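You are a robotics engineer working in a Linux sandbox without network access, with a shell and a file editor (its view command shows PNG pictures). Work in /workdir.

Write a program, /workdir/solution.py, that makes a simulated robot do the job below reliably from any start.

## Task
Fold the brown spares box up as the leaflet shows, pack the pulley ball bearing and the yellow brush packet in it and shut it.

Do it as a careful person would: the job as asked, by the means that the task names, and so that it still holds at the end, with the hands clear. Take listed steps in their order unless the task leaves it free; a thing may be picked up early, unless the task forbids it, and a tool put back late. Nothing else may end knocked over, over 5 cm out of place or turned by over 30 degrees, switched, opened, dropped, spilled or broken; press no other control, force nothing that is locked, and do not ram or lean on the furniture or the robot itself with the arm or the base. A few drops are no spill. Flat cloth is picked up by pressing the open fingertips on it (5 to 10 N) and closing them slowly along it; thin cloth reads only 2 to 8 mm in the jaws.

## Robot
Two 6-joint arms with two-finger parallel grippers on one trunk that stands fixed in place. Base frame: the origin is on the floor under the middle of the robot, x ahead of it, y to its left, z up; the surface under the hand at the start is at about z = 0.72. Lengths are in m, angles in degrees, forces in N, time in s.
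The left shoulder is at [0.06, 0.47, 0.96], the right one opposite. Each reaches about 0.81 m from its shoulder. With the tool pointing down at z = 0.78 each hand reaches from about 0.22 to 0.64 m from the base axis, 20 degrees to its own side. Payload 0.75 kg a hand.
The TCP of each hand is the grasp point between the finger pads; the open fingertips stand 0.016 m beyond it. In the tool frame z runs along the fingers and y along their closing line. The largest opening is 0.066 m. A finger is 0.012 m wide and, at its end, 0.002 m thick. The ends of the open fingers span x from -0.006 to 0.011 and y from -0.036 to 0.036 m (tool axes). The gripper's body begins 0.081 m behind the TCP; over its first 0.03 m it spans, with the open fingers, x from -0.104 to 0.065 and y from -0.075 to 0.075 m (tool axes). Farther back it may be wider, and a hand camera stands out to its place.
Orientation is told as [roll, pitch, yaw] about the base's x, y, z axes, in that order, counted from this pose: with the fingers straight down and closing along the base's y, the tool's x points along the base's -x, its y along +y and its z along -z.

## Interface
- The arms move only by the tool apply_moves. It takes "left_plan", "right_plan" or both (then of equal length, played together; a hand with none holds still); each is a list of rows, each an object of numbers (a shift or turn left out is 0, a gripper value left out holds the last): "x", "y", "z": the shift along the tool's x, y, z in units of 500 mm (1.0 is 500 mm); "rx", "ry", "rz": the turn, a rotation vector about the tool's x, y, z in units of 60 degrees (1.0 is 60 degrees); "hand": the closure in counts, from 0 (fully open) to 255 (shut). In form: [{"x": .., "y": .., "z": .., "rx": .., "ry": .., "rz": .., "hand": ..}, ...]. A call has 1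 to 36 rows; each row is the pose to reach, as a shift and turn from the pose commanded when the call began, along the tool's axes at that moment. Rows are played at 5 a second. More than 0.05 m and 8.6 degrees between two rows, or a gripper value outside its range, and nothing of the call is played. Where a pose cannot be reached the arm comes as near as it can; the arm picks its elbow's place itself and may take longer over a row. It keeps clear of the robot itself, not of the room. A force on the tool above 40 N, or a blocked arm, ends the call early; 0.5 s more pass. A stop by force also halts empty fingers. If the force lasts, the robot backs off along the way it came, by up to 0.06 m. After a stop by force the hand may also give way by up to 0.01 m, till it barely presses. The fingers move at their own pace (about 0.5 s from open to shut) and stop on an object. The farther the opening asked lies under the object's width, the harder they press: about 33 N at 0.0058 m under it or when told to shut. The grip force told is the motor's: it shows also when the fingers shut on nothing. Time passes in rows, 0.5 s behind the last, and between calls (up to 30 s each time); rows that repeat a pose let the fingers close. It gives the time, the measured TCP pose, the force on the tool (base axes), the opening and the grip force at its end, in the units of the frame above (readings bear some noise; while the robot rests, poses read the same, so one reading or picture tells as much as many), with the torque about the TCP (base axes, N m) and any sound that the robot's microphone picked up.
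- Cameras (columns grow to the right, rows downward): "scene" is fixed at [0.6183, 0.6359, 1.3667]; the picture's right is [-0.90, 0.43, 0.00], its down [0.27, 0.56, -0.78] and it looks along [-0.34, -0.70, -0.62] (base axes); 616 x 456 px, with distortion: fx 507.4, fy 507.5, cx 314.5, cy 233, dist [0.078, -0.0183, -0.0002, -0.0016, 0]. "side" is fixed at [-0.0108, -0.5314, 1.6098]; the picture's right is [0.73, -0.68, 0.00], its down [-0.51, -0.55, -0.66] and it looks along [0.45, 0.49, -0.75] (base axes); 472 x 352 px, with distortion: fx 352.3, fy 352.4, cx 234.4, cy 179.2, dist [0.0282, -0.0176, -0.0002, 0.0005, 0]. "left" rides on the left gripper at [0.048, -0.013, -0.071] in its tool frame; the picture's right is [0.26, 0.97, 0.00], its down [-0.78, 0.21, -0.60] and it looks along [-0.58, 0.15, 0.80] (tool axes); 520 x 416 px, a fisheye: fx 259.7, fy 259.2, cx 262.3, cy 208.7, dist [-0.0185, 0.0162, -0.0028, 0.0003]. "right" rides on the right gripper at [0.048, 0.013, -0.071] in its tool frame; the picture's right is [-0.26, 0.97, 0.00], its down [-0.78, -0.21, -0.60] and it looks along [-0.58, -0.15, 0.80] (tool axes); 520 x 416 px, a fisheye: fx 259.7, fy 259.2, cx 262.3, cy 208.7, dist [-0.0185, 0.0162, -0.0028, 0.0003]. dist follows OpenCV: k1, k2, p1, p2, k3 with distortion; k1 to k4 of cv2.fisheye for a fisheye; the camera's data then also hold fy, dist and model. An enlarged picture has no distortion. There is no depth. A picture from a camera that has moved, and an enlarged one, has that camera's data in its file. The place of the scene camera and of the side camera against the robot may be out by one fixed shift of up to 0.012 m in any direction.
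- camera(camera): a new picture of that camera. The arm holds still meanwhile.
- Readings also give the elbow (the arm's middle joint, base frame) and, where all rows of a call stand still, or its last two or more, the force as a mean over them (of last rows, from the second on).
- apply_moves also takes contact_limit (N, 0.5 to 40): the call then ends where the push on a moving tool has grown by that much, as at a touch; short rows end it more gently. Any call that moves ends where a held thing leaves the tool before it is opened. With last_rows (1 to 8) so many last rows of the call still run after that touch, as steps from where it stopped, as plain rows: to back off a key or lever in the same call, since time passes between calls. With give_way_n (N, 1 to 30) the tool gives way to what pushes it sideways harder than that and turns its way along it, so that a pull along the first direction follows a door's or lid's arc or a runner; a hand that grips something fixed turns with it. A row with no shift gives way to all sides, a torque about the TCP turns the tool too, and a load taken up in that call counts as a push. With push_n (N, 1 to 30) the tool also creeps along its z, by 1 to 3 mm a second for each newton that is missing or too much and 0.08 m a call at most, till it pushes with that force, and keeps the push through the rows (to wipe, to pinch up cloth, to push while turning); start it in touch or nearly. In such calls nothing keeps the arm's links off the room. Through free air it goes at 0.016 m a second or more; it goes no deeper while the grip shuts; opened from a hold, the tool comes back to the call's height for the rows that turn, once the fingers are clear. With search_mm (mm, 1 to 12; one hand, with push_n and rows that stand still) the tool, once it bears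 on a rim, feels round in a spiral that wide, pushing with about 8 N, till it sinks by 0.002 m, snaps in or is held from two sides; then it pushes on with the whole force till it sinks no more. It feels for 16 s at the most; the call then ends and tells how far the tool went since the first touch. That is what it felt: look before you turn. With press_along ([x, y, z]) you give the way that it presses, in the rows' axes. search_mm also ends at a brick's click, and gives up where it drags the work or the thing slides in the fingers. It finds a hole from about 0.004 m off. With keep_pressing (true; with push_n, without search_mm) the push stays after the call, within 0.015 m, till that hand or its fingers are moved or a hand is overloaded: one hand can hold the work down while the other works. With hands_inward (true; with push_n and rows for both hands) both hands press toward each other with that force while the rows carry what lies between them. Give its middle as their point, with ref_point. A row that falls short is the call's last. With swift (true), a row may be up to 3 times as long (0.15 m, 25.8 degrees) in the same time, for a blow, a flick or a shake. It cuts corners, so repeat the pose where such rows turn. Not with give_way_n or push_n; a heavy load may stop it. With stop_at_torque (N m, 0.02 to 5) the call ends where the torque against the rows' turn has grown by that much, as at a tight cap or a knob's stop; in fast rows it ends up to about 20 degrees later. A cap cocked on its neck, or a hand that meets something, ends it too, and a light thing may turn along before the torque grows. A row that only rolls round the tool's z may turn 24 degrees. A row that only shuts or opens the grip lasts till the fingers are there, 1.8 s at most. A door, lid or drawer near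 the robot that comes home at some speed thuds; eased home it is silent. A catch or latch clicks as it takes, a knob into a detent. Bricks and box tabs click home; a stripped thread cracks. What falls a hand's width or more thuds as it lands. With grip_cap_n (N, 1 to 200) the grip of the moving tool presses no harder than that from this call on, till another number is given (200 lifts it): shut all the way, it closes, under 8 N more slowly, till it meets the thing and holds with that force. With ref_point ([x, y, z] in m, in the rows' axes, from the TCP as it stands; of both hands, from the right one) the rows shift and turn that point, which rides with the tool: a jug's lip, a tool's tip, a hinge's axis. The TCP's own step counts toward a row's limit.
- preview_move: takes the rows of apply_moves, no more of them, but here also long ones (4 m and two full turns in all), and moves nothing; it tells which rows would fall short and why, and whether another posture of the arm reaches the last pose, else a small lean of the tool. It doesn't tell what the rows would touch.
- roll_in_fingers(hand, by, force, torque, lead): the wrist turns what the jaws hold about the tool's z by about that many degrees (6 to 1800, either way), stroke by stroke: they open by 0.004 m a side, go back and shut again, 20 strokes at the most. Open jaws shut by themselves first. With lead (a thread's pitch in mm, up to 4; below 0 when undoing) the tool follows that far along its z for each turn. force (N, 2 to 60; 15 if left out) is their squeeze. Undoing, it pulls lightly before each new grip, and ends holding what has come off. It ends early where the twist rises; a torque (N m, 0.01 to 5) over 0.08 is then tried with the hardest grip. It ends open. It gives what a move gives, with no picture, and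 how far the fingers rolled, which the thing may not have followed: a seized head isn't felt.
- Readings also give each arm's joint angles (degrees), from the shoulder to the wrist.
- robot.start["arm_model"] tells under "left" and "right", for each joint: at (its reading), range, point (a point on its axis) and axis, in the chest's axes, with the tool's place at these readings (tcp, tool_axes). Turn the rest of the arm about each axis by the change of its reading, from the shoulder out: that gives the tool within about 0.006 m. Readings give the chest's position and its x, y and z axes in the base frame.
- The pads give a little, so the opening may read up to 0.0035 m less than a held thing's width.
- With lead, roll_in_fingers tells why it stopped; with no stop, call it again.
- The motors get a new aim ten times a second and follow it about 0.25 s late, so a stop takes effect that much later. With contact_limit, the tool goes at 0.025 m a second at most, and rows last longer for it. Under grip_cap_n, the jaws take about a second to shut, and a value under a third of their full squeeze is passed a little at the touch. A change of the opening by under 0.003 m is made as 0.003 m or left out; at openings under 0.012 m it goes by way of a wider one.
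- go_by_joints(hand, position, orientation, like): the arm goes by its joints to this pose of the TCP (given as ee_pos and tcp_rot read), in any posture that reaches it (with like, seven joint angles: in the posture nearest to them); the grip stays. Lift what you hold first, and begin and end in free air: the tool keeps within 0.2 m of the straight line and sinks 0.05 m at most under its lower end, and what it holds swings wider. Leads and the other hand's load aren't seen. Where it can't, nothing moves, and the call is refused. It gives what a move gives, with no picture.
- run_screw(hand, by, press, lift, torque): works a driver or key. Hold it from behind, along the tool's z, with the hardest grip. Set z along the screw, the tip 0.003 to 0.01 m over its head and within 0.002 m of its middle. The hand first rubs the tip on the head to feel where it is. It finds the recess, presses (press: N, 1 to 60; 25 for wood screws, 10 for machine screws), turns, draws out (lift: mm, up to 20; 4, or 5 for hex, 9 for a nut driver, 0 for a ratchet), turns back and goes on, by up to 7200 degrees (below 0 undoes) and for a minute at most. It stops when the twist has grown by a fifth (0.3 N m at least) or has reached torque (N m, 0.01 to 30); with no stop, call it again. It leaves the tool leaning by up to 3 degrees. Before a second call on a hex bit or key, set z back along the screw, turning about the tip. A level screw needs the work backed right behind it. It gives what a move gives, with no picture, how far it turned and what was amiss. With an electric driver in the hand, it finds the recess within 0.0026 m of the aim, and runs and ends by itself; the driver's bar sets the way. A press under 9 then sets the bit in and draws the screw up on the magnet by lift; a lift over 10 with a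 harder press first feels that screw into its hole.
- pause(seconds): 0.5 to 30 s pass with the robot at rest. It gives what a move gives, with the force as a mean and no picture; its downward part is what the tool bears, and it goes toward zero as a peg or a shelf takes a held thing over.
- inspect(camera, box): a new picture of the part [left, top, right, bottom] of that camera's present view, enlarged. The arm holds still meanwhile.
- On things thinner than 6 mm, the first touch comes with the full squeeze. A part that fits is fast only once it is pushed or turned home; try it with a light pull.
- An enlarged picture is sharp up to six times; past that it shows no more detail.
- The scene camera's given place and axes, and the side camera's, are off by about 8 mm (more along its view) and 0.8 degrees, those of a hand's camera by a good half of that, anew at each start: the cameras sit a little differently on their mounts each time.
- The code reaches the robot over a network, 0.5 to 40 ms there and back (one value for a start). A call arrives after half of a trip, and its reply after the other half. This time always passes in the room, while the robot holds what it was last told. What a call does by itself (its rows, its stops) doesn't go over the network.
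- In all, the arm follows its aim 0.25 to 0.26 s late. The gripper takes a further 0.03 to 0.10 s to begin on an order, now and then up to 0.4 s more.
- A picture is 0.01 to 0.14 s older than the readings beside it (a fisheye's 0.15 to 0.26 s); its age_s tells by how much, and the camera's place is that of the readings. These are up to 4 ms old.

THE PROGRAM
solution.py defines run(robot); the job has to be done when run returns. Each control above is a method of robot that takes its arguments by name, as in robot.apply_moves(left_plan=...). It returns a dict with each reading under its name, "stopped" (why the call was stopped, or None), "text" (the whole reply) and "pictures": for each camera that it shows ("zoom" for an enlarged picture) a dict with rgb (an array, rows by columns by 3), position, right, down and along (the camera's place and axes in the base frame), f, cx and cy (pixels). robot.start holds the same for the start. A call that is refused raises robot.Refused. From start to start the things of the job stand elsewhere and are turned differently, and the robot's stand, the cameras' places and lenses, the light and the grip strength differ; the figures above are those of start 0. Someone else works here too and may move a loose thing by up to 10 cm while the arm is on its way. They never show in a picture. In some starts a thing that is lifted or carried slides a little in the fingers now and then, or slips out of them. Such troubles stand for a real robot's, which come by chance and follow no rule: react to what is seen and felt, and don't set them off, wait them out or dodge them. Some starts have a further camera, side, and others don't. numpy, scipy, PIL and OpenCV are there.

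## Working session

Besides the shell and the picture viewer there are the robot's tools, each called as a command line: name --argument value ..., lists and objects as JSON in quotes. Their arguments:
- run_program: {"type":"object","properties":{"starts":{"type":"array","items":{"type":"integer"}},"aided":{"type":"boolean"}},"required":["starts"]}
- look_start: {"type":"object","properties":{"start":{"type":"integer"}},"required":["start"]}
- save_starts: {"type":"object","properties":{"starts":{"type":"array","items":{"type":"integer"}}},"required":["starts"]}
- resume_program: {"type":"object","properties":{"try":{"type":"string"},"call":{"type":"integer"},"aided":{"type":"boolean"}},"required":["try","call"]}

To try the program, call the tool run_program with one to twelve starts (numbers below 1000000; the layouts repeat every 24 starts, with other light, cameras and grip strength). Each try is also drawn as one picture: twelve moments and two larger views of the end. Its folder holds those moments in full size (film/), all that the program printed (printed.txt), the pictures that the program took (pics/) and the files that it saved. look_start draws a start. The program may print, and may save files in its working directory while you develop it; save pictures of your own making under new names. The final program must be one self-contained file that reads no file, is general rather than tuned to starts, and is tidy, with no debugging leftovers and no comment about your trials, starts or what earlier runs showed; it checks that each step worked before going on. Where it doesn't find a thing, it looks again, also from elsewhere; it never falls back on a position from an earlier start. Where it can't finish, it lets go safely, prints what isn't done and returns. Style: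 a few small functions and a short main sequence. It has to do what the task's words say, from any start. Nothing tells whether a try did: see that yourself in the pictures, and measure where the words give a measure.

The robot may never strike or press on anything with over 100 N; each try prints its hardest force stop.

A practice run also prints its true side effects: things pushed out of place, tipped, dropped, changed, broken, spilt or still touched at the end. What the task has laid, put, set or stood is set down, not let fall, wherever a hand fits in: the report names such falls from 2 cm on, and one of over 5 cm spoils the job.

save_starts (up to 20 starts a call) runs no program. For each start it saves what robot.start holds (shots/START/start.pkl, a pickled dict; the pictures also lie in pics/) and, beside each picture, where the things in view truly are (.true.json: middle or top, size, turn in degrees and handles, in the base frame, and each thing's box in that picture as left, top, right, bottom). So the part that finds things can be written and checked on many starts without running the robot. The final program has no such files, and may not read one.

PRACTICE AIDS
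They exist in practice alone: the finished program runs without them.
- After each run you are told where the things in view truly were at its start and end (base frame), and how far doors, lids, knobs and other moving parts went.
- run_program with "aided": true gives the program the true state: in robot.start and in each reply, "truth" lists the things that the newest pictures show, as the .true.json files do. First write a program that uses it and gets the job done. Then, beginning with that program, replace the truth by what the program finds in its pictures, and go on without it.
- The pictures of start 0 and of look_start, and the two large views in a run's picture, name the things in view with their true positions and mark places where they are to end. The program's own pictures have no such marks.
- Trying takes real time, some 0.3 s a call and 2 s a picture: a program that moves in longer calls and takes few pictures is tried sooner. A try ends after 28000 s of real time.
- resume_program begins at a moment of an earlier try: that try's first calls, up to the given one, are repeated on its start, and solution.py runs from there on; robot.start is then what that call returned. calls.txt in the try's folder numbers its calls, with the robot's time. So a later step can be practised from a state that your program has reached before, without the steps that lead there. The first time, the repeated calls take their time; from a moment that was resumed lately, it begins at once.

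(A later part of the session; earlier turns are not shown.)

run_program --starts '[96,97,98,99,100,101,102,103,104,105,106,107]'

```text
start 96: the program ran to its end; ended at 1226 s after 600 calls; force stops 0; side effects: none; picture: runs/078_start96/film.png
truly, at the start (base frame, m): brown spares box middle [0.343, 0.021, 0.721], turned -81.0 degrees; pulley ball bearing middle [0.32, 0.235, 0.731], turned -49.0 degrees; brown spares box inside top [0.344, 0.021, 0.723], turned -81.0 degrees; yellow brush packet middle [0.394, -0.184, 0.731], turned -34.0 degrees; brown spares box left back ear middle [0.406, 0.133, 0.721], turned to 0.0 degrees (shut 90.0, open 0.0); brown spares box left side middle [0.326, 0.12, 0.721], turned to 0.0 degrees (shut 90.0, open 0.0); brown spares box right side middle [0.359, -0.079, 0.721], turned to 0.0 degrees (shut 90.0, open 0.0); brown spares box right front ear middle [0.278, -0.092, 0.721], turned to -0.0 degrees (shut 90.0, open 0.0); brown spares box left lid wing middle [0.485, 0.137, 0.721], turned to 0.0 degrees (shut 90.0, open 0.0); brown spares box right back ear middle [0.439, -0.066, 0.721], turned to 0.0 degrees (shut 90.0, open 0.0); brown spares box left front ear middle [0.245, 0.107, 0.721], turned to -0.0 degrees (shut 90.0, open 0.0); brown spares box back wall middle [0.423, 0.034, 0.721], turned to -0.0 degrees (shut 90.0, open 0.0); brown spares box front wall middle [0.262, 0.007, 0.721], turned to -0.0 degrees (shut 90.0, open 0.0); brown spares box wall top middle [0.24, 0.003, 0.721], turned to -0.0 degrees (shut 90.0, open 0.0); brown spares box lid middle [0.498, 0.046, 0.721], turned to -0.0 degrees (shut 90.0, open 0.0); brown spares box inner wall middle [0.218, 0.0, 0.721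], turned to 0.0 degrees (shut 90.0, open 0.0)
truly, at the end (base frame, m): brown spares box middle [0.317, -0.012, 0.721], turned -12.0 degrees; brown spares box inside top [0.317, -0.01, 0.723], turned -12.0 degrees; yellow brush packet middle [0.346, -0.019, 0.734], turned 56.0 degrees; brown spares box wall top middle [0.305, -0.069, 0.761], turned to 82.7 degrees (shut 90.0, open 0.0); brown spares box right front ear middle [0.361, -0.081, 0.741], turned to 89.5 degrees (shut 90.0, open 0.0); brown spares box front wall middle [0.304, -0.073, 0.741], turned to 89.2 degrees (shut 90.0, open 0.0); brown spares box lid flap middle [0.306, -0.061, 0.752], turned to 88.1 degrees (shut 90.0, open 0.0); brown spares box inner wall middle [0.305, -0.066, 0.742], turned to 96.2 degrees (shut 90.0, open 0.0); brown spares box back wall middle [0.33, 0.049, 0.741], turned to 86.4 degrees (shut 90.0, open 0.0); brown spares box left back ear middle [0.271, 0.058, 0.741], turned to 89.1 degrees (shut 90.0, open 0.0); brown spares box left front ear middle [0.248, -0.057, 0.742], turned to 89.5 degrees (shut 90.0, open 0.0); brown spares box right back ear middle [0.387, 0.033, 0.741], turned to 89.2 degrees (shut 90.0, open 0.0); brown spares box right lid wing middle [0.393, -0.024, 0.75], turned to 91.9 degrees (shut 90.0, open 0.0); brown spares box right side middle [0.397, -0.029, 0.741], turned to 89.3 degrees (shut 90.0, open 0.0); brown spares box lid middle [0.318, -0.005, 0.764], turned to 90.2 degrees (shut 90.0, open 0.0); brown spares box left lid wing middle [0.244, 0.008, 0.75], turned to 96.0 degrees (shut 90.0, open 0.0)
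truly, parts that move: brown spares box left back ear turns from 90 (shut) to 0 (open) degrees: 0 at the start, -23.4 to 150.3 on the way, 89.1 at the end; brown spares box left side turns from 90 (shut) to 0 (open) degrees: 0 at the start, -0.1 to 144.3 on the way, 88.4 at the end; brown spares box right side turns from 90 (shut) to 0 (open) degrees: 0 at the start, -0.1 to 146.6 on the way, 89.3 at the end; brown spares box right front ear turns from 90 (shut) to 0 (open) degrees: -0 at the start, -28.8 to 149.9 on the way, 89.5 at the end; brown spares box left lid wing turns from 90 (shut) to 0 (open) degrees: 0 at the start, 0 to 163.6 on the way, 96 at the end; brown spares box right back ear turns from 90 (shut) to 0 (open) degrees: 0 at the start, -28.7 to 151.5 on the way, 89.2 at the end; brown spares box left front ear turns from 90 (shut) to 0 (open) degrees: -0 at the start, -23.4 to 150.4 on the way, 89.5 at the end; brown spares box back wall turns from 90 (shut) to 0 (open) degrees: -0 at the start, -0.2 to 90.7 on the way, 86.4 at the end
The box is folded, packed and shut.

start 97: the program ran to its end; ended at 1135 s after 560 calls; force stops 0; side effects: none; picture: runs/078_start97/film.png
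truly, at the start (base frame, m): brown spares box middle [0.364, -0.024, 0.721], turned -83.0 degrees; pulley ball bearing middle [0.324, 0.164, 0.731], turned -160.0 degrees; brown spares box inside top [0.365, -0.024, 0.723], turned -83.0 degrees; yellow brush packet middle [0.423, -0.178, 0.731], turned 115.0 degrees; brown spares box left side middle [0.351, 0.077, 0.721], turned to 0.0 degrees (shut 90.0, open 0.0); brown spares box right side middle [0.376, -0.124, 0.721], turned to 0.0 degrees (shut 90.0, open 0.0); brown spares box left front ear middle [0.269, 0.066, 0.721], turned to -0.0 degrees (shut 90.0, open 0.0); brown spares box right front ear middle [0.295, -0.134, 0.721], turned to -0.0 degrees (shut 90.0, open 0.0); brown spares box right back ear middle [0.456, -0.114, 0.721], turned to 0.0 degrees (shut 90.0, open 0.0); brown spares box left back ear middle [0.431, 0.086, 0.721], turned to 0.0 degrees (shut 90.0, open 0.0); brown spares box front wall middle [0.283, -0.034, 0.721], turned to -0.0 degrees (shut 90.0, open 0.0); brown spares box wall top middle [0.26, -0.037, 0.721], turned to -0.0 degrees (shut 90.0, open 0.0); brown spares box right lid wing middle [0.534, -0.094, 0.721], turned to 0.0 degrees (shut 90.0, open 0.0); brown spares box left lid wing middle [0.51, 0.087, 0.721], turned to 0.0 degrees (shut 90.0, open 0.0); brown spares box back wall middle [0.444, -0.013, 0.721], turned to -0.0 degrees (shut 90.0, open 0.0); brown spares box inner wall middle [0.238, -0.04, 0.721], turned to 0.0 degrees (shut 90.0, open 0.0)
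truly, at the end (base frame, m): brown spares box middle [0.307, -0.014, 0.721], turned -14.0 degrees; pulley ball bearing middle [0.284, 0.011, 0.734], turned -72.0 degrees; brown spares box inside top [0.308, -0.012, 0.723], turned -14.0 degrees; yellow brush packet middle [0.336, -0.022, 0.734], turned -155.0 degrees; brown spares box wall top middle [0.293, -0.071, 0.761], turned to 84.1 degrees (shut 90.0, open 0.0); brown spares box front wall middle [0.293, -0.074, 0.741], turned to 89.2 degrees (shut 90.0, open 0.0); brown spares box inner wall middle [0.294, -0.067, 0.742], turned to 94.8 degrees (shut 90.0, open 0.0); brown spares box lid flap middle [0.295, -0.063, 0.745], turned to 85.9 degrees (shut 90.0, open 0.0); brown spares box back wall middle [0.322, 0.047, 0.741], turned to 86.7 degrees (shut 90.0, open 0.0); brown spares box left back ear middle [0.264, 0.057, 0.741], turned to 89.3 degrees (shut 90.0, open 0.0); brown spares box left front ear middle [0.237, -0.057, 0.741], turned to 89.5 degrees (shut 90.0, open 0.0); brown spares box right back ear middle [0.379, 0.029, 0.741], turned to 89.3 degrees (shut 90.0, open 0.0); leaflet middle [0.699, -0.273, 0.853], turned -94.0 degrees; brown spares box right side middle [0.387, -0.033, 0.741], turned to 89.9 degrees (shut 90.0, open 0.0); brown spares box right lid wing middle [0.383, -0.028, 0.746], turned to 90.9 degrees (shut 90.0, open 0.0); brown spares box lid middle [0.309, -0.007, 0.76], turned to 93.3 degrees (shut 90.0, open 0.0)
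truly, parts that move: brown spares box left side turns from 90 (shut) to 0 (open) degrees: 0 at the start, 0 to 146.5 on the way, 89 at the end; brown spares box right side turns from 90 (shut) to 0 (open) degrees: 0 at the start, -0.1 to 146.6 on the way, 89.9 at the end; brown spares box left front ear turns from 90 (shut) to 0 (open) degrees: -0 at the start, -28.2 to 149.7 on the way, 89.5 at the end; brown spares box right front ear turns from 90 (shut) to 0 (open) degrees: -0 at the start, -28.5 to 150.3 on the way, 89.5 at the end; brown spares box right back ear turns from 90 (shut) to 0 (open) degrees: 0 at the start, -28.4 to 150.7 on the way, 89.3 at the end; brown spares box left back ear turns from 90 (shut) to 0 (open) degrees: 0 at the start, -28.2 to 149.8 on the way, 89.3 at the end; brown spares box front wall turns from 90 (shut) to 0 (open) degrees: -0 at the start, -0.2 to 90.7 on the way, 89.2 at the end; brown spares box wall top turns from 90 (shut) to 0 (open) degrees: -0 at the start, -0 to 106 on the way, 84.1 at the end
The box is folded, packed and shut.

start 98: the program ran to its end; ended at 1149 s after 569 calls; force stops 0; side effects: none; picture: runs/078_start98/film.png
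truly, at the start (base frame, m): brown spares box middle [0.382, 0.116, 0.721], turned -118.0 degrees; pulley ball bearing middle [0.453, 0.304, 0.731], turned 26.0 degrees; brown spares box inside top [0.384, 0.116, 0.723], turned -118.0 degrees; yellow brush packet middle [0.482, -0.14, 0.731], turned 180.0 degrees; brown spares box right back ear middle [0.406, -0.01, 0.721], turned to 0.0 degrees (shut 90.0, open 0.0); brown spares box left front ear middle [0.357, 0.244, 0.721], turned to -0.0 degrees (shut 90.0, open 0.0); brown spares box left side middle [0.43, 0.206, 0.721], turned to 0.0 degrees (shut 90.0, open 0.0); brown spares box right side middle [0.335, 0.027, 0.721], turned to 0.0 degrees (shut 90.0, open 0.0); brown spares box right lid wing middle [0.481, -0.039, 0.721], turned to 0.0 degrees (shut 90.0, open 0.0); brown spares box left back ear middle [0.501, 0.168, 0.721], turned to 0.0 degrees (shut 90.0, open 0.0); brown spares box front wall middle [0.31, 0.154, 0.721], turned to -0.0 degrees (shut 90.0, open 0.0); brown spares box right front ear middle [0.262, 0.066, 0.721], turned to -0.0 degrees (shut 90.0, open 0.0); brown spares box wall top middle [0.29, 0.165, 0.721], turned to -0.0 degrees (shut 90.0, open 0.0); brown spares box inner wall middle [0.27, 0.176, 0.721], turned to 0.0 degrees (shut 90.0, open 0.0); brown spares box back wall middle [0.454, 0.078, 0.721], turned to -0.0 degrees (shut 90.0, open 0.0); brown spares box lid middle [0.521, 0.043, 0.721], turned to -0.0 degrees (shut 90.0, open 0.0)
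truly, at the end (base frame, m): brown spares box middle [0.304, -0.014, 0.721], turned -15.0 degrees; pulley ball bearing middle [0.276, 0.011, 0.734], turned 114.0 degrees; brown spares box inside top [0.304, -0.012, 0.723], turned -15.0 degrees; yellow brush packet middle [0.33, -0.027, 0.734], turned -145.0 degrees; brown spares box right front ear middle [0.344, -0.085, 0.741], turned to 89.5 degrees (shut 90.0, open 0.0); brown spares box wall top middle [0.288, -0.071, 0.761], turned to 85.0 degrees (shut 90.0, open 0.0); brown spares box front wall middle [0.288, -0.074, 0.741], turned to 89.2 degrees (shut 90.0, open 0.0); brown spares box lid flap middle [0.291, -0.063, 0.753], turned to 88.4 degrees (shut 90.0, open 0.0); brown spares box inner wall middle [0.289, -0.067, 0.742], turned to 93.9 degrees (shut 90.0, open 0.0); brown spares box back wall middle [0.32, 0.047, 0.741], turned to 86.4 degrees (shut 90.0, open 0.0); brown spares box left back ear middle [0.261, 0.058, 0.741], turned to 89.1 degrees (shut 90.0, open 0.0); brown spares box right lid wing middle [0.377, -0.03, 0.75], turned to 96.5 degrees (shut 90.0, open 0.0); brown spares box right side middle [0.382, -0.035, 0.741], turned to 89.5 degrees (shut 90.0, open 0.0); brown spares box left front ear middle [0.233, -0.056, 0.742], turned to 89.5 degrees (shut 90.0, open 0.0); leaflet middle [0.707, -0.31, 0.853], turned -92.0 degrees; brown spares box right back ear middle [0.376, 0.027, 0.741], turned to 89.2 degrees (shut 90.0, open 0.0)
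truly, parts that move: brown spares box right back ear turns from 90 (shut) to 0 (open) degrees: 0 at the start, -31.5 to 151.1 on the way, 89.2 at the end; brown spares box left front ear turns from 90 (shut) to 0 (open) degrees: -0 at the start, -32.7 to 149.6 on the way, 89.5 at the end; brown spares box left side turns from 90 (shut) to 0 (open) degrees: 0 at the start, -0.1 to 147.5 on the way, 88.6 at the end; brown spares box right side turns from 90 (shut) to 0 (open) degrees: 0 at the start, 0 to 147.2 on the way, 89.5 at the end; brown spares box right lid wing turns from 90 (shut) to 0 (open) degrees: 0 at the start, 0 to 163.4 on the way, 96.5 at the end; brown spares box left back ear turns from 90 (shut) to 0 (open) degrees: 0 at the start, -32.6 to 150.1 on the way, 89.1 at the end; brown spares box front wall turns from 90 (shut) to 0 (open) degrees: -0 at the start, -0.3 to 90.8 on the way, 89.2 at the end; brown spares box right front ear turns from 90 (shut) to 0 (open) degrees: -0 at the start, -31.5 to 149.6 on the way, 89.5 at the end
The box is folded, packed and shut.

start 99: the program ran to its end; ended at 1299 s after 646 calls; force stops 0; side effects: none; picture: runs/078_start99/film.png
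truly, at the start (base frame, m): brown spares box middle [0.324, -0.033, 0.721], turned -92.0 degrees; pulley ball bearing middle [0.393, 0.183, 0.731], turned 169.0 degrees; brown spares box inside top [0.325, -0.033, 0.723], turned -92.0 degrees; yellow brush packet middle [0.416, -0.233, 0.731], turned -55.0 degrees; brown spares box left side middle [0.327, 0.068, 0.721], turned to 0.0 degrees (shut 90.0, open 0.0); brown spares box left back ear middle [0.407, 0.065, 0.721], turned to 0.0 degrees (shut 90.0, open 0.0); brown spares box left front ear middle [0.244, 0.071, 0.721], turned to -0.0 degrees (shut 90.0, open 0.0); brown spares box left lid wing middle [0.486, 0.053, 0.721], turned to 0.0 degrees (shut 90.0, open 0.0); brown spares box back wall middle [0.405, -0.035, 0.721], turned to -0.0 degrees (shut 90.0, open 0.0); brown spares box front wall middle [0.242, -0.03, 0.721], turned to -0.0 degrees (shut 90.0, open 0.0); brown spares box wall top middle [0.219, -0.03, 0.721], turned to -0.0 degrees (shut 90.0, open 0.0); brown spares box inner wall middle [0.197, -0.029, 0.721], turned to -0.0 degrees (shut 90.0, open 0.0); brown spares box right side middle [0.32, -0.134, 0.721], turned to 0.0 degrees (shut 90.0, open 0.0); brown spares box right back ear middle [0.401, -0.136, 0.721], turned to 0.0 degrees (shut 90.0, open 0.0); brown spares box lid middle [0.481, -0.038, 0.721], turned to -0.0 degrees (shut 90.0, open 0.0); brown spares box right front ear middle [0.238, -0.131, 0.721], turned to -0.0 degrees (shut 90.0, open 0.0)
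truly, at the end (base frame, m): brown spares box middle [0.311, -0.008, 0.721], turned -15.0 degrees; pulley ball bearing middle [0.288, 0.018, 0.734], turned -103.0 degrees; brown spares box inside top [0.312, -0.006, 0.723], turned -15.0 degrees; yellow brush packet middle [0.341, -0.019, 0.734], turned 35.0 degrees; leaflet middle [0.635, -0.406, 0.853], turned -93.0 degrees; brown spares box right front ear middle [0.352, -0.079, 0.741], turned to 89.5 degrees (shut 90.0, open 0.0); brown spares box wall top middle [0.296, -0.064, 0.761], turned to 82.8 degrees (shut 90.0, open 0.0); brown spares box front wall middle [0.295, -0.068, 0.741], turned to 89.3 degrees (shut 90.0, open 0.0); brown spares box inner wall middle [0.297, -0.061, 0.742], turned to 96.1 degrees (shut 90.0, open 0.0); brown spares box lid flap middle [0.298, -0.056, 0.746], turned to 86.4 degrees (shut 90.0, open 0.0); brown spares box back wall middle [0.327, 0.053, 0.741], turned to 86.7 degrees (shut 90.0, open 0.0); brown spares box left back ear middle [0.268, 0.064, 0.741], turned to 89.3 degrees (shut 90.0, open 0.0); brown spares box right back ear middle [0.383, 0.034, 0.741], turned to 89.3 degrees (shut 90.0, open 0.0); brown spares box right side middle [0.39, -0.028, 0.741], turned to 90.3 degrees (shut 90.0, open 0.0); brown spares box left front ear middle [0.241, -0.05, 0.741], turned to 89.5 degrees (shut 90.0, open 0.0); brown spares box right lid wing middle [0.386, -0.023, 0.747], turned to 94.8 degrees (shut 90.0, open 0.0)
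truly, parts that move: brown spares box left side turns from 90 (shut) to 0 (open) degrees: 0 at the start, -0.1 to 147.9 on the way, 88.8 at the end; brown spares box left back ear turns from 90 (shut) to 0 (open) degrees: 0 at the start, -34.4 to 149.9 on the way, 89.3 at the end; brown spares box left front ear turns from 90 (shut) to 0 (open) degrees: -0 at the start, -34.5 to 150.1 on the way, 89.5 at the end; brown spares box left lid wing turns from 90 (shut) to 0 (open) degrees: 0 at the start, 0 to 163.9 on the way, 96.3 at the end; brown spares box back wall turns from 90 (shut) to 0 (open) degrees: -0 at the start, -0.2 to 90.9 on the way, 86.7 at the end; brown spares box front wall turns from 90 (shut) to 0 (open) degrees: -0 at the start, -0.2 to 91 on the way, 89.3 at the end; brown spares box wall top turns from 90 (shut) to 0 (open) degrees: -0 at the start, -0 to 106.8 on the way, 82.8 at the end; brown spares box inner wall turns from 90 (shut) to 0 (open) degrees: -0 at the start, -0 to 110.1 on the way, 96.1 at the end
The box is folded, packed and shut.

start 100: the program ran to its end; ended at 1137 s after 553 calls; force stops 0; side effects: none; picture: runs/078_start100/film.png
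truly, at the start (base frame, m): brown spares box middle [0.358, 0.149, 0.721], turned -62.0 degrees; pulley ball bearing middle [0.574, 0.334, 0.731], turned 160.0 degrees; brown spares box inside top [0.36, 0.15, 0.723], turned -62.0 degrees; yellow brush packet middle [0.333, -0.031, 0.731], turned 5.0 degrees; brown spares box right front ear middle [0.332, 0.022, 0.721], turned to -0.0 degrees (shut 90.0, open 0.0); brown spares box right side middle [0.405, 0.06, 0.721], turned to 0.0 degrees (shut 90.0, open 0.0); brown spares box front wall middle [0.286, 0.112, 0.721], turned to -0.0 degrees (shut 90.0, open 0.0); brown spares box wall top middle [0.266, 0.101, 0.721], turned to -0.0 degrees (shut 90.0, open 0.0); brown spares box inner wall middle [0.246, 0.091, 0.721], turned to -0.0 degrees (shut 90.0, open 0.0); brown spares box left lid wing middle [0.457, 0.304, 0.721], turned to 0.0 degrees (shut 90.0, open 0.0); brown spares box right back ear middle [0.476, 0.098, 0.721], turned to 0.0 degrees (shut 90.0, open 0.0); brown spares box left back ear middle [0.383, 0.276, 0.721], turned to 0.0 degrees (shut 90.0, open 0.0); brown spares box lid middle [0.497, 0.223, 0.721], turned to -0.0 degrees (shut 90.0, open 0.0); brown spares box back wall middle [0.43, 0.187, 0.721], turned to -0.0 degrees (shut 90.0, open 0.0); brown spares box lid flap middle [0.561, 0.256, 0.721], turned to 0.0 degrees (shut 90.0, open 0.0); brown spares box left side middle [0.311, 0.239, 0.721], turned to 0.0 degrees (shut 90.0, open 0.0)
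truly, at the end (base frame, m): brown spares box middle [0.318, -0.012, 0.721], turned -14.0 degrees; pulley ball bearing middle [0.284, 0.014, 0.734], turned -113.0 degrees; brown spares box inside top [0.318, -0.011, 0.723], turned -14.0 degrees; yellow brush packet middle [0.343, -0.023, 0.734], turned 41.0 degrees; brown spares box wall top middle [0.303, -0.069, 0.761], turned to 81.2 degrees (shut 90.0, open 0.0); brown spares box front wall middle [0.302, -0.072, 0.741], turned to 89.3 degrees (shut 90.0, open 0.0); brown spares box lid flap middle [0.305, -0.061, 0.75], turned to 87.8 degrees (shut 90.0, open 0.0); brown spares box inner wall middle [0.304, -0.065, 0.742], turned to 97.6 degrees (shut 90.0, open 0.0); brown spares box back wall middle [0.333, 0.049, 0.741], turned to 86.5 degrees (shut 90.0, open 0.0); brown spares box left back ear middle [0.274, 0.059, 0.741], turned to 89.2 degrees (shut 90.0, open 0.0); brown spares box left front ear middle [0.247, -0.055, 0.741], turned to 89.5 degrees (shut 90.0, open 0.0); brown spares box right lid wing middle [0.392, -0.027, 0.749], turned to 93.3 degrees (shut 90.0, open 0.0); brown spares box right side middle [0.397, -0.032, 0.741], turned to 89.5 degrees (shut 90.0, open 0.0); brown spares box lid middle [0.319, -0.005, 0.763], turned to 90.8 degrees (shut 90.0, open 0.0); brown spares box left lid wing middle [0.246, 0.01, 0.749], turned to 97.1 degrees (shut 90.0, open 0.0); brown spares box left side middle [0.238, 0.008, 0.741], turned to 88.6 degrees (shut 90.0, open 0.0)
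truly, parts that move: brown spares box right front ear turns from 90 (shut) to 0 (open) degrees: -0 at the start, -28.4 to 150.6 on the way, 89.5 at the end; brown spares box right side turns from 90 (shut) to 0 (open) degrees: 0 at the start, -0.1 to 146.5 on the way, 89.5 at the end; brown spares box front wall turns from 90 (shut) to 0 (open) degrees: -0 at the start, -0.4 to 90.7 on the way, 89.3 at the end; brown spares box wall top turns from 90 (shut) to 0 (open) degrees: -0 at the start, -0 to 97.3 on the way, 81.2 at the end; brown spares box inner wall turns from 90 (shut) to 0 (open) degrees: -0 at the start, -0 to 117.9 on the way, 97.6 at the end; brown spares box left lid wing turns from 90 (shut) to 0 (open) degrees: 0 at the start, 0 to 163.9 on the way, 97.1 at the end; brown spares box right back ear turns from 90 (shut) to 0 (open) degrees: 0 at the start, -28.3 to 151.1 on the way, 89.2 at the end; brown spares box left back ear turns from 90 (shut) to 0 (open) degrees: 0 at the start, -30.9 to 149.5 on the way, 89.2 at the end
The box is folded, packed and shut.

start 101: the program ran to its end; ended at 1228 s after 611 calls; force stops 0; side effects: none; picture: runs/078_start101/film.png
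truly, at the start (base frame, m): brown spares box middle [0.298, -0.029, 0.721], turned -64.0 degrees; pulley ball bearing middle [0.338, 0.191, 0.731], turned -116.0 degrees; brown spares box inside top [0.299, -0.028, 0.723], turned -64.0 degrees; yellow brush packet middle [0.306, -0.195, 0.731], turned 153.0 degrees; brown spares box right side middle [0.342, -0.12, 0.721], turned to 0.0 degrees (shut 90.0, open 0.0); brown spares box right front ear middle [0.267, -0.156, 0.721], turned to -0.0 degrees (shut 90.0, open 0.0); brown spares box left lid wing middle [0.402, 0.122, 0.721], turned to 0.0 degrees (shut 90.0, open 0.0); brown spares box right back ear middle [0.414, -0.085, 0.721], turned to 0.0 degrees (shut 90.0, open 0.0); brown spares box left back ear middle [0.327, 0.097, 0.721], turned to 0.0 degrees (shut 90.0, open 0.0); brown spares box lid middle [0.44, 0.039, 0.721], turned to -0.0 degrees (shut 90.0, open 0.0); brown spares box left side middle [0.254, 0.062, 0.721], turned to 0.0 degrees (shut 90.0, open 0.0); brown spares box lid flap middle [0.504, 0.07, 0.721], turned to 0.0 degrees (shut 90.0, open 0.0); brown spares box right lid wing middle [0.481, -0.042, 0.721], turned to 0.0 degrees (shut 90.0, open 0.0); brown spares box back wall middle [0.371, 0.006, 0.721], turned to -0.0 degrees (shut 90.0, open 0.0); brown spares box front wall middle [0.225, -0.064, 0.721], turned to -0.0 degrees (shut 90.0, open 0.0); brown spares box wall top middle [0.204, -0.074, 0.721], turned to -0.0 degrees (shut 90.0, open 0.0)
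truly, at the end (base frame, m): brown spares box middle [0.308, -0.006, 0.721], turned -14.0 degrees; pulley ball bearing middle [0.286, 0.023, 0.734], turned -27.0 degrees; brown spares box inside top [0.309, -0.004, 0.723], turned -14.0 degrees; yellow brush packet middle [0.339, -0.014, 0.734], turned -121.0 degrees; leaflet middle [0.637, -0.403, 0.853], turned -79.0 degrees; brown spares box right front ear middle [0.35, -0.076, 0.741], turned to 89.5 degrees (shut 90.0, open 0.0); brown spares box wall top middle [0.294, -0.063, 0.761], turned to 82.8 degrees (shut 90.0, open 0.0); brown spares box front wall middle [0.293, -0.066, 0.741], turned to 89.3 degrees (shut 90.0, open 0.0); brown spares box inner wall middle [0.295, -0.059, 0.742], turned to 96.1 degrees (shut 90.0, open 0.0); brown spares box lid flap middle [0.296, -0.055, 0.744], turned to 85.4 degrees (shut 90.0, open 0.0); brown spares box back wall middle [0.324, 0.055, 0.741], turned to 86.8 degrees (shut 90.0, open 0.0); brown spares box left back ear middle [0.265, 0.065, 0.741], turned to 89.5 degrees (shut 90.0, open 0.0); brown spares box right back ear middle [0.38, 0.036, 0.741], turned to 89.3 degrees (shut 90.0, open 0.0); brown spares box right side middle [0.387, -0.026, 0.741], turned to 90.1 degrees (shut 90.0, open 0.0); brown spares box left front ear middle [0.238, -0.048, 0.741], turned to 89.5 degrees (shut 90.0, open 0.0); brown spares box right lid wing middle [0.384, -0.02, 0.745], turned to 92.4 degrees (shut 90.0, open 0.0)
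truly, parts that move: brown spares box right side turns from 90 (shut) to 0 (open) degrees: 0 at the start, -0.1 to 144.9 on the way, 90.1 at the end; brown spares box right front ear turns from 90 (shut) to 0 (open) degrees: -0 at the start, -25.1 to 150.1 on the way, 89.5 at the end; brown spares box left lid wing turns from 90 (shut) to 0 (open) degrees: 0 at the start, 0 to 162.5 on the way, 95.5 at the end; brown spares box right back ear turns from 90 (shut) to 0 (open) degrees: 0 at the start, -25 to 151.1 on the way, 89.3 at the end; brown spares box left back ear turns from 90 (shut) to 0 (open) degrees: 0 at the start, -28.2 to 150.1 on the way, 89.5 at the end; brown spares box lid turns from 90 (shut) to 0 (open) degrees: -0 at the start, -0.2 to 94 on the way, 94 at the end; brown spares box left side turns from 90 (shut) to 0 (open) degrees: 0 at the start, 0 to 146.6 on the way, 89.1 at the end; brown spares box lid flap turns from 90 (shut) to 0 (open) degrees: 0 at the start, 0 to 112.8 on the way, 85.4 at the end
The box is folded, packed and shut.

start 102: the program ran to its end; ended at 1172 s after 585 calls; force stops 0; side effects: none; picture: runs/078_start102/film.png
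truly, at the start (base frame, m): brown spares box middle [0.332, -0.018, 0.721], turned -81.0 degrees; pulley ball bearing middle [0.489, 0.179, 0.731], turned 162.0 degrees; brown spares box inside top [0.334, -0.018, 0.723], turned -81.0 degrees; yellow brush packet middle [0.452, -0.19, 0.731], turned -163.0 degrees; brown spares box right back ear middle [0.428, -0.105, 0.721], turned to 0.0 degrees (shut 90.0, open 0.0); brown spares box right side middle [0.349, -0.118, 0.721], turned to 0.0 degrees (shut 90.0, open 0.0); brown spares box right lid wing middle [0.505, -0.083, 0.721], turned to 0.0 degrees (shut 90.0, open 0.0); brown spares box right front ear middle [0.267, -0.131, 0.721], turned to -0.0 degrees (shut 90.0, open 0.0); brown spares box back wall middle [0.412, -0.005, 0.721], turned to -0.0 degrees (shut 90.0, open 0.0); brown spares box left side middle [0.316, 0.081, 0.721], turned to 0.0 degrees (shut 90.0, open 0.0); brown spares box lid middle [0.487, 0.007, 0.721], turned to -0.0 degrees (shut 90.0, open 0.0); brown spares box left back ear middle [0.395, 0.094, 0.721], turned to 0.0 degrees (shut 90.0, open 0.0); leaflet middle [0.716, -0.34, 0.853], turned -86.0 degrees; brown spares box left front ear middle [0.234, 0.068, 0.721], turned to -0.0 degrees (shut 90.0, open 0.0); brown spares box front wall middle [0.252, -0.032, 0.721], turned to -0.0 degrees (shut 90.0, open 0.0); brown spares box left lid wing middle [0.475, 0.097, 0.721], turned to 0.0 degrees (shut 90.0, open 0.0)
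truly, at the end (base frame, m): brown spares box middle [0.309, -0.016, 0.721], turned -15.0 degrees; pulley ball bearing middle [0.277, 0.012, 0.734], turned -111.0 degrees; brown spares box inside top [0.31, -0.014, 0.723], turned -15.0 degrees; yellow brush packet middle [0.345, -0.023, 0.734], turned 30.0 degrees; brown spares box right front ear middle [0.349, -0.087, 0.741], turned to 89.5 degrees (shut 90.0, open 0.0); brown spares box wall top middle [0.294, -0.072, 0.761], turned to 80.2 degrees (shut 90.0, open 0.0); brown spares box front wall middle [0.293, -0.075, 0.741], turned to 89.3 degrees (shut 90.0, open 0.0); brown spares box inner wall middle [0.295, -0.069, 0.742], turned to 98.6 degrees (shut 90.0, open 0.0); brown spares box lid flap middle [0.296, -0.064, 0.745], turned to 85.8 degrees (shut 90.0, open 0.0); brown spares box back wall middle [0.326, 0.045, 0.741], turned to 86.8 degrees (shut 90.0, open 0.0); brown spares box left back ear middle [0.267, 0.056, 0.741], turned to 89.4 degrees (shut 90.0, open 0.0); brown spares box right side middle [0.388, -0.037, 0.741], turned to 89.6 degrees (shut 90.0, open 0.0); brown spares box left front ear middle [0.238, -0.057, 0.741], turned to 89.5 degrees (shut 90.0, open 0.0); brown spares box right lid wing middle [0.384, -0.031, 0.746], turned to 92.6 degrees (shut 90.0, open 0.0); brown spares box right back ear middle [0.382, 0.025, 0.741], turned to 89.2 degrees (shut 90.0, open 0.0); brown spares box lid middle [0.311, -0.009, 0.76], turned to 93.5 degrees (shut 90.0, open 0.0)
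truly, parts that move: brown spares box right back ear turns from 90 (shut) to 0 (open) degrees: 0 at the start, -30.5 to 150.4 on the way, 89.2 at the end; brown spares box right side turns from 90 (shut) to 0 (open) degrees: 0 at the start, -0.1 to 147 on the way, 89.6 at the end; brown spares box right lid wing turns from 90 (shut) to 0 (open) degrees: 0 at the start, 0 to 157.4 on the way, 92.6 at the end; brown spares box right front ear turns from 90 (shut) to 0 (open) degrees: -0 at the start, -30.5 to 149.9 on the way, 89.5 at the end; brown spares box back wall turns from 90 (shut) to 0 (open) degrees: -0 at the start, -0.2 to 90.8 on the way, 86.8 at the end; brown spares box left side turns from 90 (shut) to 0 (open) degrees: 0 at the start, -0.1 to 144 on the way, 89 at the end; brown spares box lid turns from 90 (shut) to 0 (open) degrees: -0 at the start, -0.1 to 93.5 on the way, 93.5 at the end; brown spares box left back ear turns from 90 (shut) to 0 (open) degrees: 0 at the start, -22.6 to 150 on the way, 89.4 at the end
The box is folded, packed and shut.

start 103: the program ran to its end; ended at 1110 s after 537 calls; force stops 0; side effects: none; picture: runs/078_start103/film.png
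truly, at the start (base frame, m): brown spares box middle [0.327, -0.017, 0.721], turned -129.0 degrees; pulley ball bearing middle [0.399, 0.208, 0.731], turned 121.0 degrees; brown spares box inside top [0.328, -0.018, 0.723], turned -129.0 degrees; yellow brush packet middle [0.277, -0.275, 0.731], turned 130.0 degrees; brown spares box right lid wing middle [0.394, -0.189, 0.721], turned to 0.0 degrees (shut 90.0, open 0.0); brown spares box right back ear middle [0.327, -0.146, 0.721], turned to 0.0 degrees (shut 90.0, open 0.0); brown spares box lid middle [0.45, -0.116, 0.721], turned to 0.0 degrees (shut 90.0, open 0.0); brown spares box back wall middle [0.39, -0.068, 0.721], turned to -0.0 degrees (shut 90.0, open 0.0); brown spares box lid flap middle [0.505, -0.161, 0.721], turned to -0.0 degrees (shut 90.0, open 0.0); brown spares box right side middle [0.264, -0.096, 0.721], turned to 0.0 degrees (shut 90.0, open 0.0); brown spares box left lid wing middle [0.509, -0.046, 0.721], turned to 0.0 degrees (shut 90.0, open 0.0); brown spares box left front ear middle [0.326, 0.113, 0.722], turned to 0.0 degrees (shut 90.0, open 0.0); brown spares box left back ear middle [0.453, 0.011, 0.721], turned to 0.0 degrees (shut 90.0, open 0.0); brown spares box right front ear middle [0.2, -0.044, 0.721], turned to -0.0 degrees (shut 90.0, open 0.0); brown spares box left side middle [0.391, 0.061, 0.721], turned to 0.0 degrees (shut 90.0, open 0.0); leaflet middle [0.59, -0.403, 0.853], turned -73.0 degrees
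truly, at the end (base frame, m): brown spares box middle [0.312, -0.009, 0.721], turned -14.0 degrees; pulley ball bearing middle [0.29, 0.017, 0.734], turned -150.0 degrees; brown spares box inside top [0.313, -0.008, 0.723], turned -14.0 degrees; yellow brush packet middle [0.341, -0.018, 0.734], turned -144.0 degrees; leaflet middle [0.59, -0.403, 0.853], turned -73.0 degrees; brown spares box right front ear middle [0.354, -0.08, 0.741], turned to 89.5 degrees (shut 90.0, open 0.0); brown spares box wall top middle [0.298, -0.066, 0.761], turned to 81.4 degrees (shut 90.0, open 0.0); brown spares box front wall middle [0.297, -0.069, 0.741], turned to 89.3 degrees (shut 90.0, open 0.0); brown spares box lid flap middle [0.3, -0.058, 0.75], turned to 87.6 degrees (shut 90.0, open 0.0); brown spares box inner wall middle [0.299, -0.063, 0.742], turned to 97.5 degrees (shut 90.0, open 0.0); brown spares box back wall middle [0.328, 0.051, 0.741], turned to 86.5 degrees (shut 90.0, open 0.0); brown spares box left back ear middle [0.269, 0.062, 0.741], turned to 89.2 degrees (shut 90.0, open 0.0); brown spares box right lid wing middle [0.388, -0.024, 0.749], turned to 91.4 degrees (shut 90.0, open 0.0); brown spares box left front ear middle [0.242, -0.052, 0.741], turned to 89.5 degrees (shut 90.0, open 0.0); brown spares box right side middle [0.391, -0.029, 0.741], turned to 90.1 degrees (shut 90.0, open 0.0); brown spares box right back ear middle [0.384, 0.033, 0.741], turned to 89.3 degrees (shut 90.0, open 0.0)
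truly, parts that move: brown spares box right lid wing turns from 90 (shut) to 0 (open) degrees: 0 at the start, 0 to 155 on the way, 91.4 at the end; brown spares box right back ear turns from 90 (shut) to 0 (open) degrees: 0 at the start, -35.3 to 150.7 on the way, 89.3 at the end; brown spares box lid turns from 90 (shut) to 0 (open) degrees: 0 at the start, -0.2 to 91.1 on the way, 91.1 at the end; brown spares box back wall turns from 90 (shut) to 0 (open) degrees: -0 at the start, -0.2 to 90.9 on the way, 86.5 at the end; brown spares box lid flap turns from 90 (shut) to 0 (open) degrees: -0 at the start, -0 to 123 on the way, 87.6 at the end; brown spares box right side turns from 90 (shut) to 0 (open) degrees: 0 at the start, 0 to 148.1 on the way, 90.1 at the end; brown spares box left lid wing turns from 90 (shut) to 0 (open) degrees: 0 at the start, 0 to 162.9 on the way, 96 at the end; brown spares box left front ear turns from 90 (shut) to 0 (open) degrees: 0 at the start, -29.6 to 149.8 on the way, 89.5 at the end
The box is folded, packed and shut.

start 104: the program ran to its end; ended at 1280 s after 632 calls; force stops 0; side effects: none; picture: runs/078_start104/film.png
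truly, at the start (base frame, m): brown spares box middle [0.334, -0.076, 0.721], turned -83.0 degrees; pulley ball bearing middle [0.406, 0.209, 0.731], turned -98.0 degrees; brown spares box inside top [0.336, -0.076, 0.723], turned -83.0 degrees; yellow brush packet middle [0.423, -0.239, 0.731], turned -47.0 degrees; brown spares box right back ear middle [0.426, -0.167, 0.721], turned to 0.0 degrees (shut 90.0, open 0.0); brown spares box right side middle [0.346, -0.177, 0.721], turned to 0.0 degrees (shut 90.0, open 0.0); brown spares box right lid wing middle [0.503, -0.148, 0.721], turned to 0.0 degrees (shut 90.0, open 0.0); brown spares box right front ear middle [0.264, -0.186, 0.721], turned to -0.0 degrees (shut 90.0, open 0.0); brown spares box back wall middle [0.415, -0.067, 0.721], turned to -0.0 degrees (shut 90.0, open 0.0); leaflet middle [0.641, -0.42, 0.853], turned -94.0 degrees; brown spares box left side middle [0.322, 0.024, 0.721], turned to 0.0 degrees (shut 90.0, open 0.0); brown spares box left back ear middle [0.402, 0.033, 0.721], turned to 0.0 degrees (shut 90.0, open 0.0); brown spares box lid middle [0.49, -0.058, 0.721], turned to -0.0 degrees (shut 90.0, open 0.0); brown spares box left front ear middle [0.24, 0.014, 0.721], turned to -0.0 degrees (shut 90.0, open 0.0); brown spares box front wall middle [0.253, -0.086, 0.721], turned to -0.0 degrees (shut 90.0, open 0.0); brown spares box wall top middle [0.23, -0.088, 0.721], turned to -0.0 degrees (shut 90.0, open 0.0)
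truly, at the end (base frame, m): brown spares box middle [0.309, -0.003, 0.721], turned -13.0 degrees; pulley ball bearing middle [0.284, 0.022, 0.734], turned -9.0 degrees; brown spares box inside top [0.31, -0.001, 0.723], turned -13.0 degrees; yellow brush packet middle [0.338, -0.009, 0.734], turned 55.0 degrees; leaflet middle [0.641, -0.42, 0.853], turned -94.0 degrees; brown spares box right front ear middle [0.353, -0.072, 0.741], turned to 89.5 degrees (shut 90.0, open 0.0); brown spares box wall top middle [0.297, -0.06, 0.761], turned to 85.0 degrees (shut 90.0, open 0.0); brown spares box front wall middle [0.296, -0.063, 0.741], turned to 89.2 degrees (shut 90.0, open 0.0); brown spares box inner wall middle [0.297, -0.056, 0.742], turned to 93.9 degrees (shut 90.0, open 0.0); brown spares box back wall middle [0.323, 0.058, 0.741], turned to 86.9 degrees (shut 90.0, open 0.0); brown spares box lid flap middle [0.298, -0.052, 0.743], turned to 85.0 degrees (shut 90.0, open 0.0); brown spares box left back ear middle [0.264, 0.067, 0.741], turned to 89.5 degrees (shut 90.0, open 0.0); brown spares box left front ear middle [0.241, -0.047, 0.741], turned to 89.5 degrees (shut 90.0, open 0.0); brown spares box right side middle [0.389, -0.021, 0.741], turned to 89.7 degrees (shut 90.0, open 0.0); brown spares box right lid wing middle [0.384, -0.014, 0.745], turned to 96.1 degrees (shut 90.0, open 0.0); brown spares box lid middle [0.311, 0.004, 0.759], turned to 94.4 degrees (shut 90.0, open 0.0)
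truly, parts that move: brown spares box right back ear turns from 90 (shut) to 0 (open) degrees: 0 at the start, -27 to 150.6 on the way, 89.3 at the end; brown spares box right side turns from 90 (shut) to 0 (open) degrees: 0 at the start, -0.1 to 145.6 on the way, 89.7 at the end; brown spares box right lid wing turns from 90 (shut) to 0 (open) degrees: 0 at the start, 0 to 162.9 on the way, 96.1 at the end; brown spares box right front ear turns from 90 (shut) to 0 (open) degrees: -0 at the start, -27 to 150.5 on the way, 89.5 at the end; brown spares box back wall turns from 90 (shut) to 0 (open) degrees: -0 at the start, -0.2 to 90.8 on the way, 86.9 at the end; brown spares box left side turns from 90 (shut) to 0 (open) degrees: 0 at the start, -0.1 to 146 on the way, 89.3 at the end; brown spares box left back ear turns from 90 (shut) to 0 (open) degrees: 0 at the start, -28 to 149.7 on the way, 89.5 at the end; brown spares box lid turns from 90 (shut) to 0 (open) degrees: -0 at the start, -0.2 to 94.4 on the way, 94.4 at the end
Trouble: the packet is no longer where it was
The box is folded, packed and shut.

start 105: the program ran to its end; ended at 1161 s after 571 calls; force stops 0; side effects: none; picture: runs/078_start105/film.png
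truly, at the start (base frame, m): brown spares box middle [0.33, 0.073, 0.721], turned -111.0 degrees; pulley ball bearing middle [0.401, 0.252, 0.731], turned -11.0 degrees; brown spares box inside top [0.332, 0.072, 0.723], turned -111.0 degrees; yellow brush packet middle [0.457, -0.264, 0.731], turned 28.0 degrees; brown spares box left side middle [0.366, 0.168, 0.721], turned to 0.0 degrees (shut 90.0, open 0.0); brown spares box left back ear middle [0.441, 0.139, 0.721], turned to 0.0 degrees (shut 90.0, open 0.0); brown spares box left front ear middle [0.289, 0.196, 0.721], turned to -0.0 degrees (shut 90.0, open 0.0); brown spares box left lid wing middle [0.512, 0.102, 0.721], turned to 0.0 degrees (shut 90.0, open 0.0); brown spares box right back ear middle [0.37, -0.05, 0.721], turned to 0.0 degrees (shut 90.0, open 0.0); brown spares box right side middle [0.295, -0.022, 0.721], turned to 0.0 degrees (shut 90.0, open 0.0); brown spares box right lid wing middle [0.448, -0.069, 0.721], turned to 0.0 degrees (shut 90.0, open 0.0); brown spares box back wall middle [0.406, 0.044, 0.721], turned to -0.0 degrees (shut 90.0, open 0.0); brown spares box front wall middle [0.254, 0.102, 0.721], turned to -0.0 degrees (shut 90.0, open 0.0); brown spares box right front ear middle [0.218, 0.008, 0.721], turned to -0.0 degrees (shut 90.0, open 0.0); brown spares box wall top middle [0.233, 0.11, 0.721], turned to -0.0 degrees (shut 90.0, open 0.0); brown spares box lid middle [0.478, 0.017, 0.721], turned to -0.0 degrees (shut 90.0, open 0.0)
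truly, at the end (base frame, m): brown spares box middle [0.307, -0.01, 0.721], turned -15.0 degrees; pulley ball bearing middle [0.284, 0.015, 0.734], turned 78.0 degrees; brown spares box inside top [0.307, -0.008, 0.723], turned -15.0 degrees; yellow brush packet middle [0.342, -0.019, 0.734], turned 110.0 degrees; brown spares box right front ear middle [0.347, -0.081, 0.741], turned to 89.5 degrees (shut 90.0, open 0.0); brown spares box wall top middle [0.292, -0.067, 0.761], turned to 84.5 degrees (shut 90.0, open 0.0); brown spares box front wall middle [0.291, -0.07, 0.741], turned to 89.2 degrees (shut 90.0, open 0.0); brown spares box lid flap middle [0.294, -0.059, 0.75], turned to 87.7 degrees (shut 90.0, open 0.0); brown spares box inner wall middle [0.293, -0.063, 0.742], turned to 94.4 degrees (shut 90.0, open 0.0); brown spares box back wall middle [0.323, 0.051, 0.741], turned to 86.5 degrees (shut 90.0, open 0.0); brown spares box left back ear middle [0.264, 0.062, 0.741], turned to 89.2 degrees (shut 90.0, open 0.0); leaflet middle [0.688, -0.219, 0.853], turned -91.0 degrees; brown spares box right lid wing middle [0.382, -0.025, 0.749], turned to 91.5 degrees (shut 90.0, open 0.0); brown spares box right side middle [0.386, -0.031, 0.741], turned to 90.0 degrees (shut 90.0, open 0.0); brown spares box right back ear middle [0.379, 0.032, 0.741], turned to 89.2 degrees (shut 90.0, open 0.0); brown spares box left front ear middle [0.236, -0.052, 0.742], turned to 89.5 degrees (shut 90.0, open 0.0)
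truly, parts that move: brown spares box left side turns from 90 (shut) to 0 (open) degrees: 0 at the start, -0.1 to 146.8 on the way, 88.6 at the end; brown spares box left back ear turns from 90 (shut) to 0 (open) degrees: 0 at the start, -29.4 to 150.6 on the way, 89.2 at the end; brown spares box left front ear turns from 90 (shut) to 0 (open) degrees: -0 at the start, -29.4 to 149.5 on the way, 89.5 at the end; brown spares box left lid wing turns from 90 (shut) to 0 (open) degrees: 0 at the start, 0 to 161.2 on the way, 94.6 at the end; brown spares box right back ear turns from 90 (shut) to 0 (open) degrees: 0 at the start, -27.7 to 150.6 on the way, 89.2 at the end; brown spares box right side turns from 90 (shut) to 0 (open) degrees: 0 at the start, 0 to 145.9 on the way, 90 at the end; brown spares box right lid wing turns from 90 (shut) to 0 (open) degrees: 0 at the start, 0 to 155.7 on the way, 91.5 at the end; brown spares box back wall turns from 90 (shut) to 0 (open) degrees: -0 at the start, -0.3 to 90.7 on the way, 86.5 at the end
The box is folded, packed and shut.

start 106: the program ran to its end; ended at 1156 s after 568 calls; force stops 0; side effects: none; picture: runs/078_start106/film.png
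truly, at the start (base frame, m): brown spares box middle [0.331, -0.001, 0.721], turned -60.0 degrees; pulley ball bearing middle [0.319, 0.263, 0.731], turned -98.0 degrees; brown spares box inside top [0.333, -0.001, 0.723], turned -60.0 degrees; yellow brush packet middle [0.407, -0.241, 0.731], turned 50.0 degrees; brown spares box right front ear middle [0.31, -0.13, 0.721], turned to -0.0 degrees (shut 90.0, open 0.0); brown spares box right side middle [0.382, -0.089, 0.721], turned to 0.0 degrees (shut 90.0, open 0.0); brown spares box front wall middle [0.261, -0.042, 0.721], turned to -0.0 degrees (shut 90.0, open 0.0); brown spares box left back ear middle [0.351, 0.126, 0.721], turned to 0.0 degrees (shut 90.0, open 0.0); brown spares box wall top middle [0.241, -0.053, 0.721], turned to -0.0 degrees (shut 90.0, open 0.0); brown spares box inner wall middle [0.221, -0.065, 0.721], turned to 0.0 degrees (shut 90.0, open 0.0); brown spares box left side middle [0.281, 0.086, 0.721], turned to 0.0 degrees (shut 90.0, open 0.0); brown spares box right back ear middle [0.451, -0.049, 0.721], turned to 0.0 degrees (shut 90.0, open 0.0); brown spares box left lid wing middle [0.424, 0.157, 0.721], turned to 0.0 degrees (shut 90.0, open 0.0); brown spares box back wall middle [0.402, 0.039, 0.721], turned to -0.0 degrees (shut 90.0, open 0.0); brown spares box left front ear middle [0.21, 0.045, 0.721], turned to -0.0 degrees (shut 90.0, open 0.0); brown spares box lid middle [0.468, 0.077, 0.721], turned to -0.0 degrees (shut 90.0, open 0.0)
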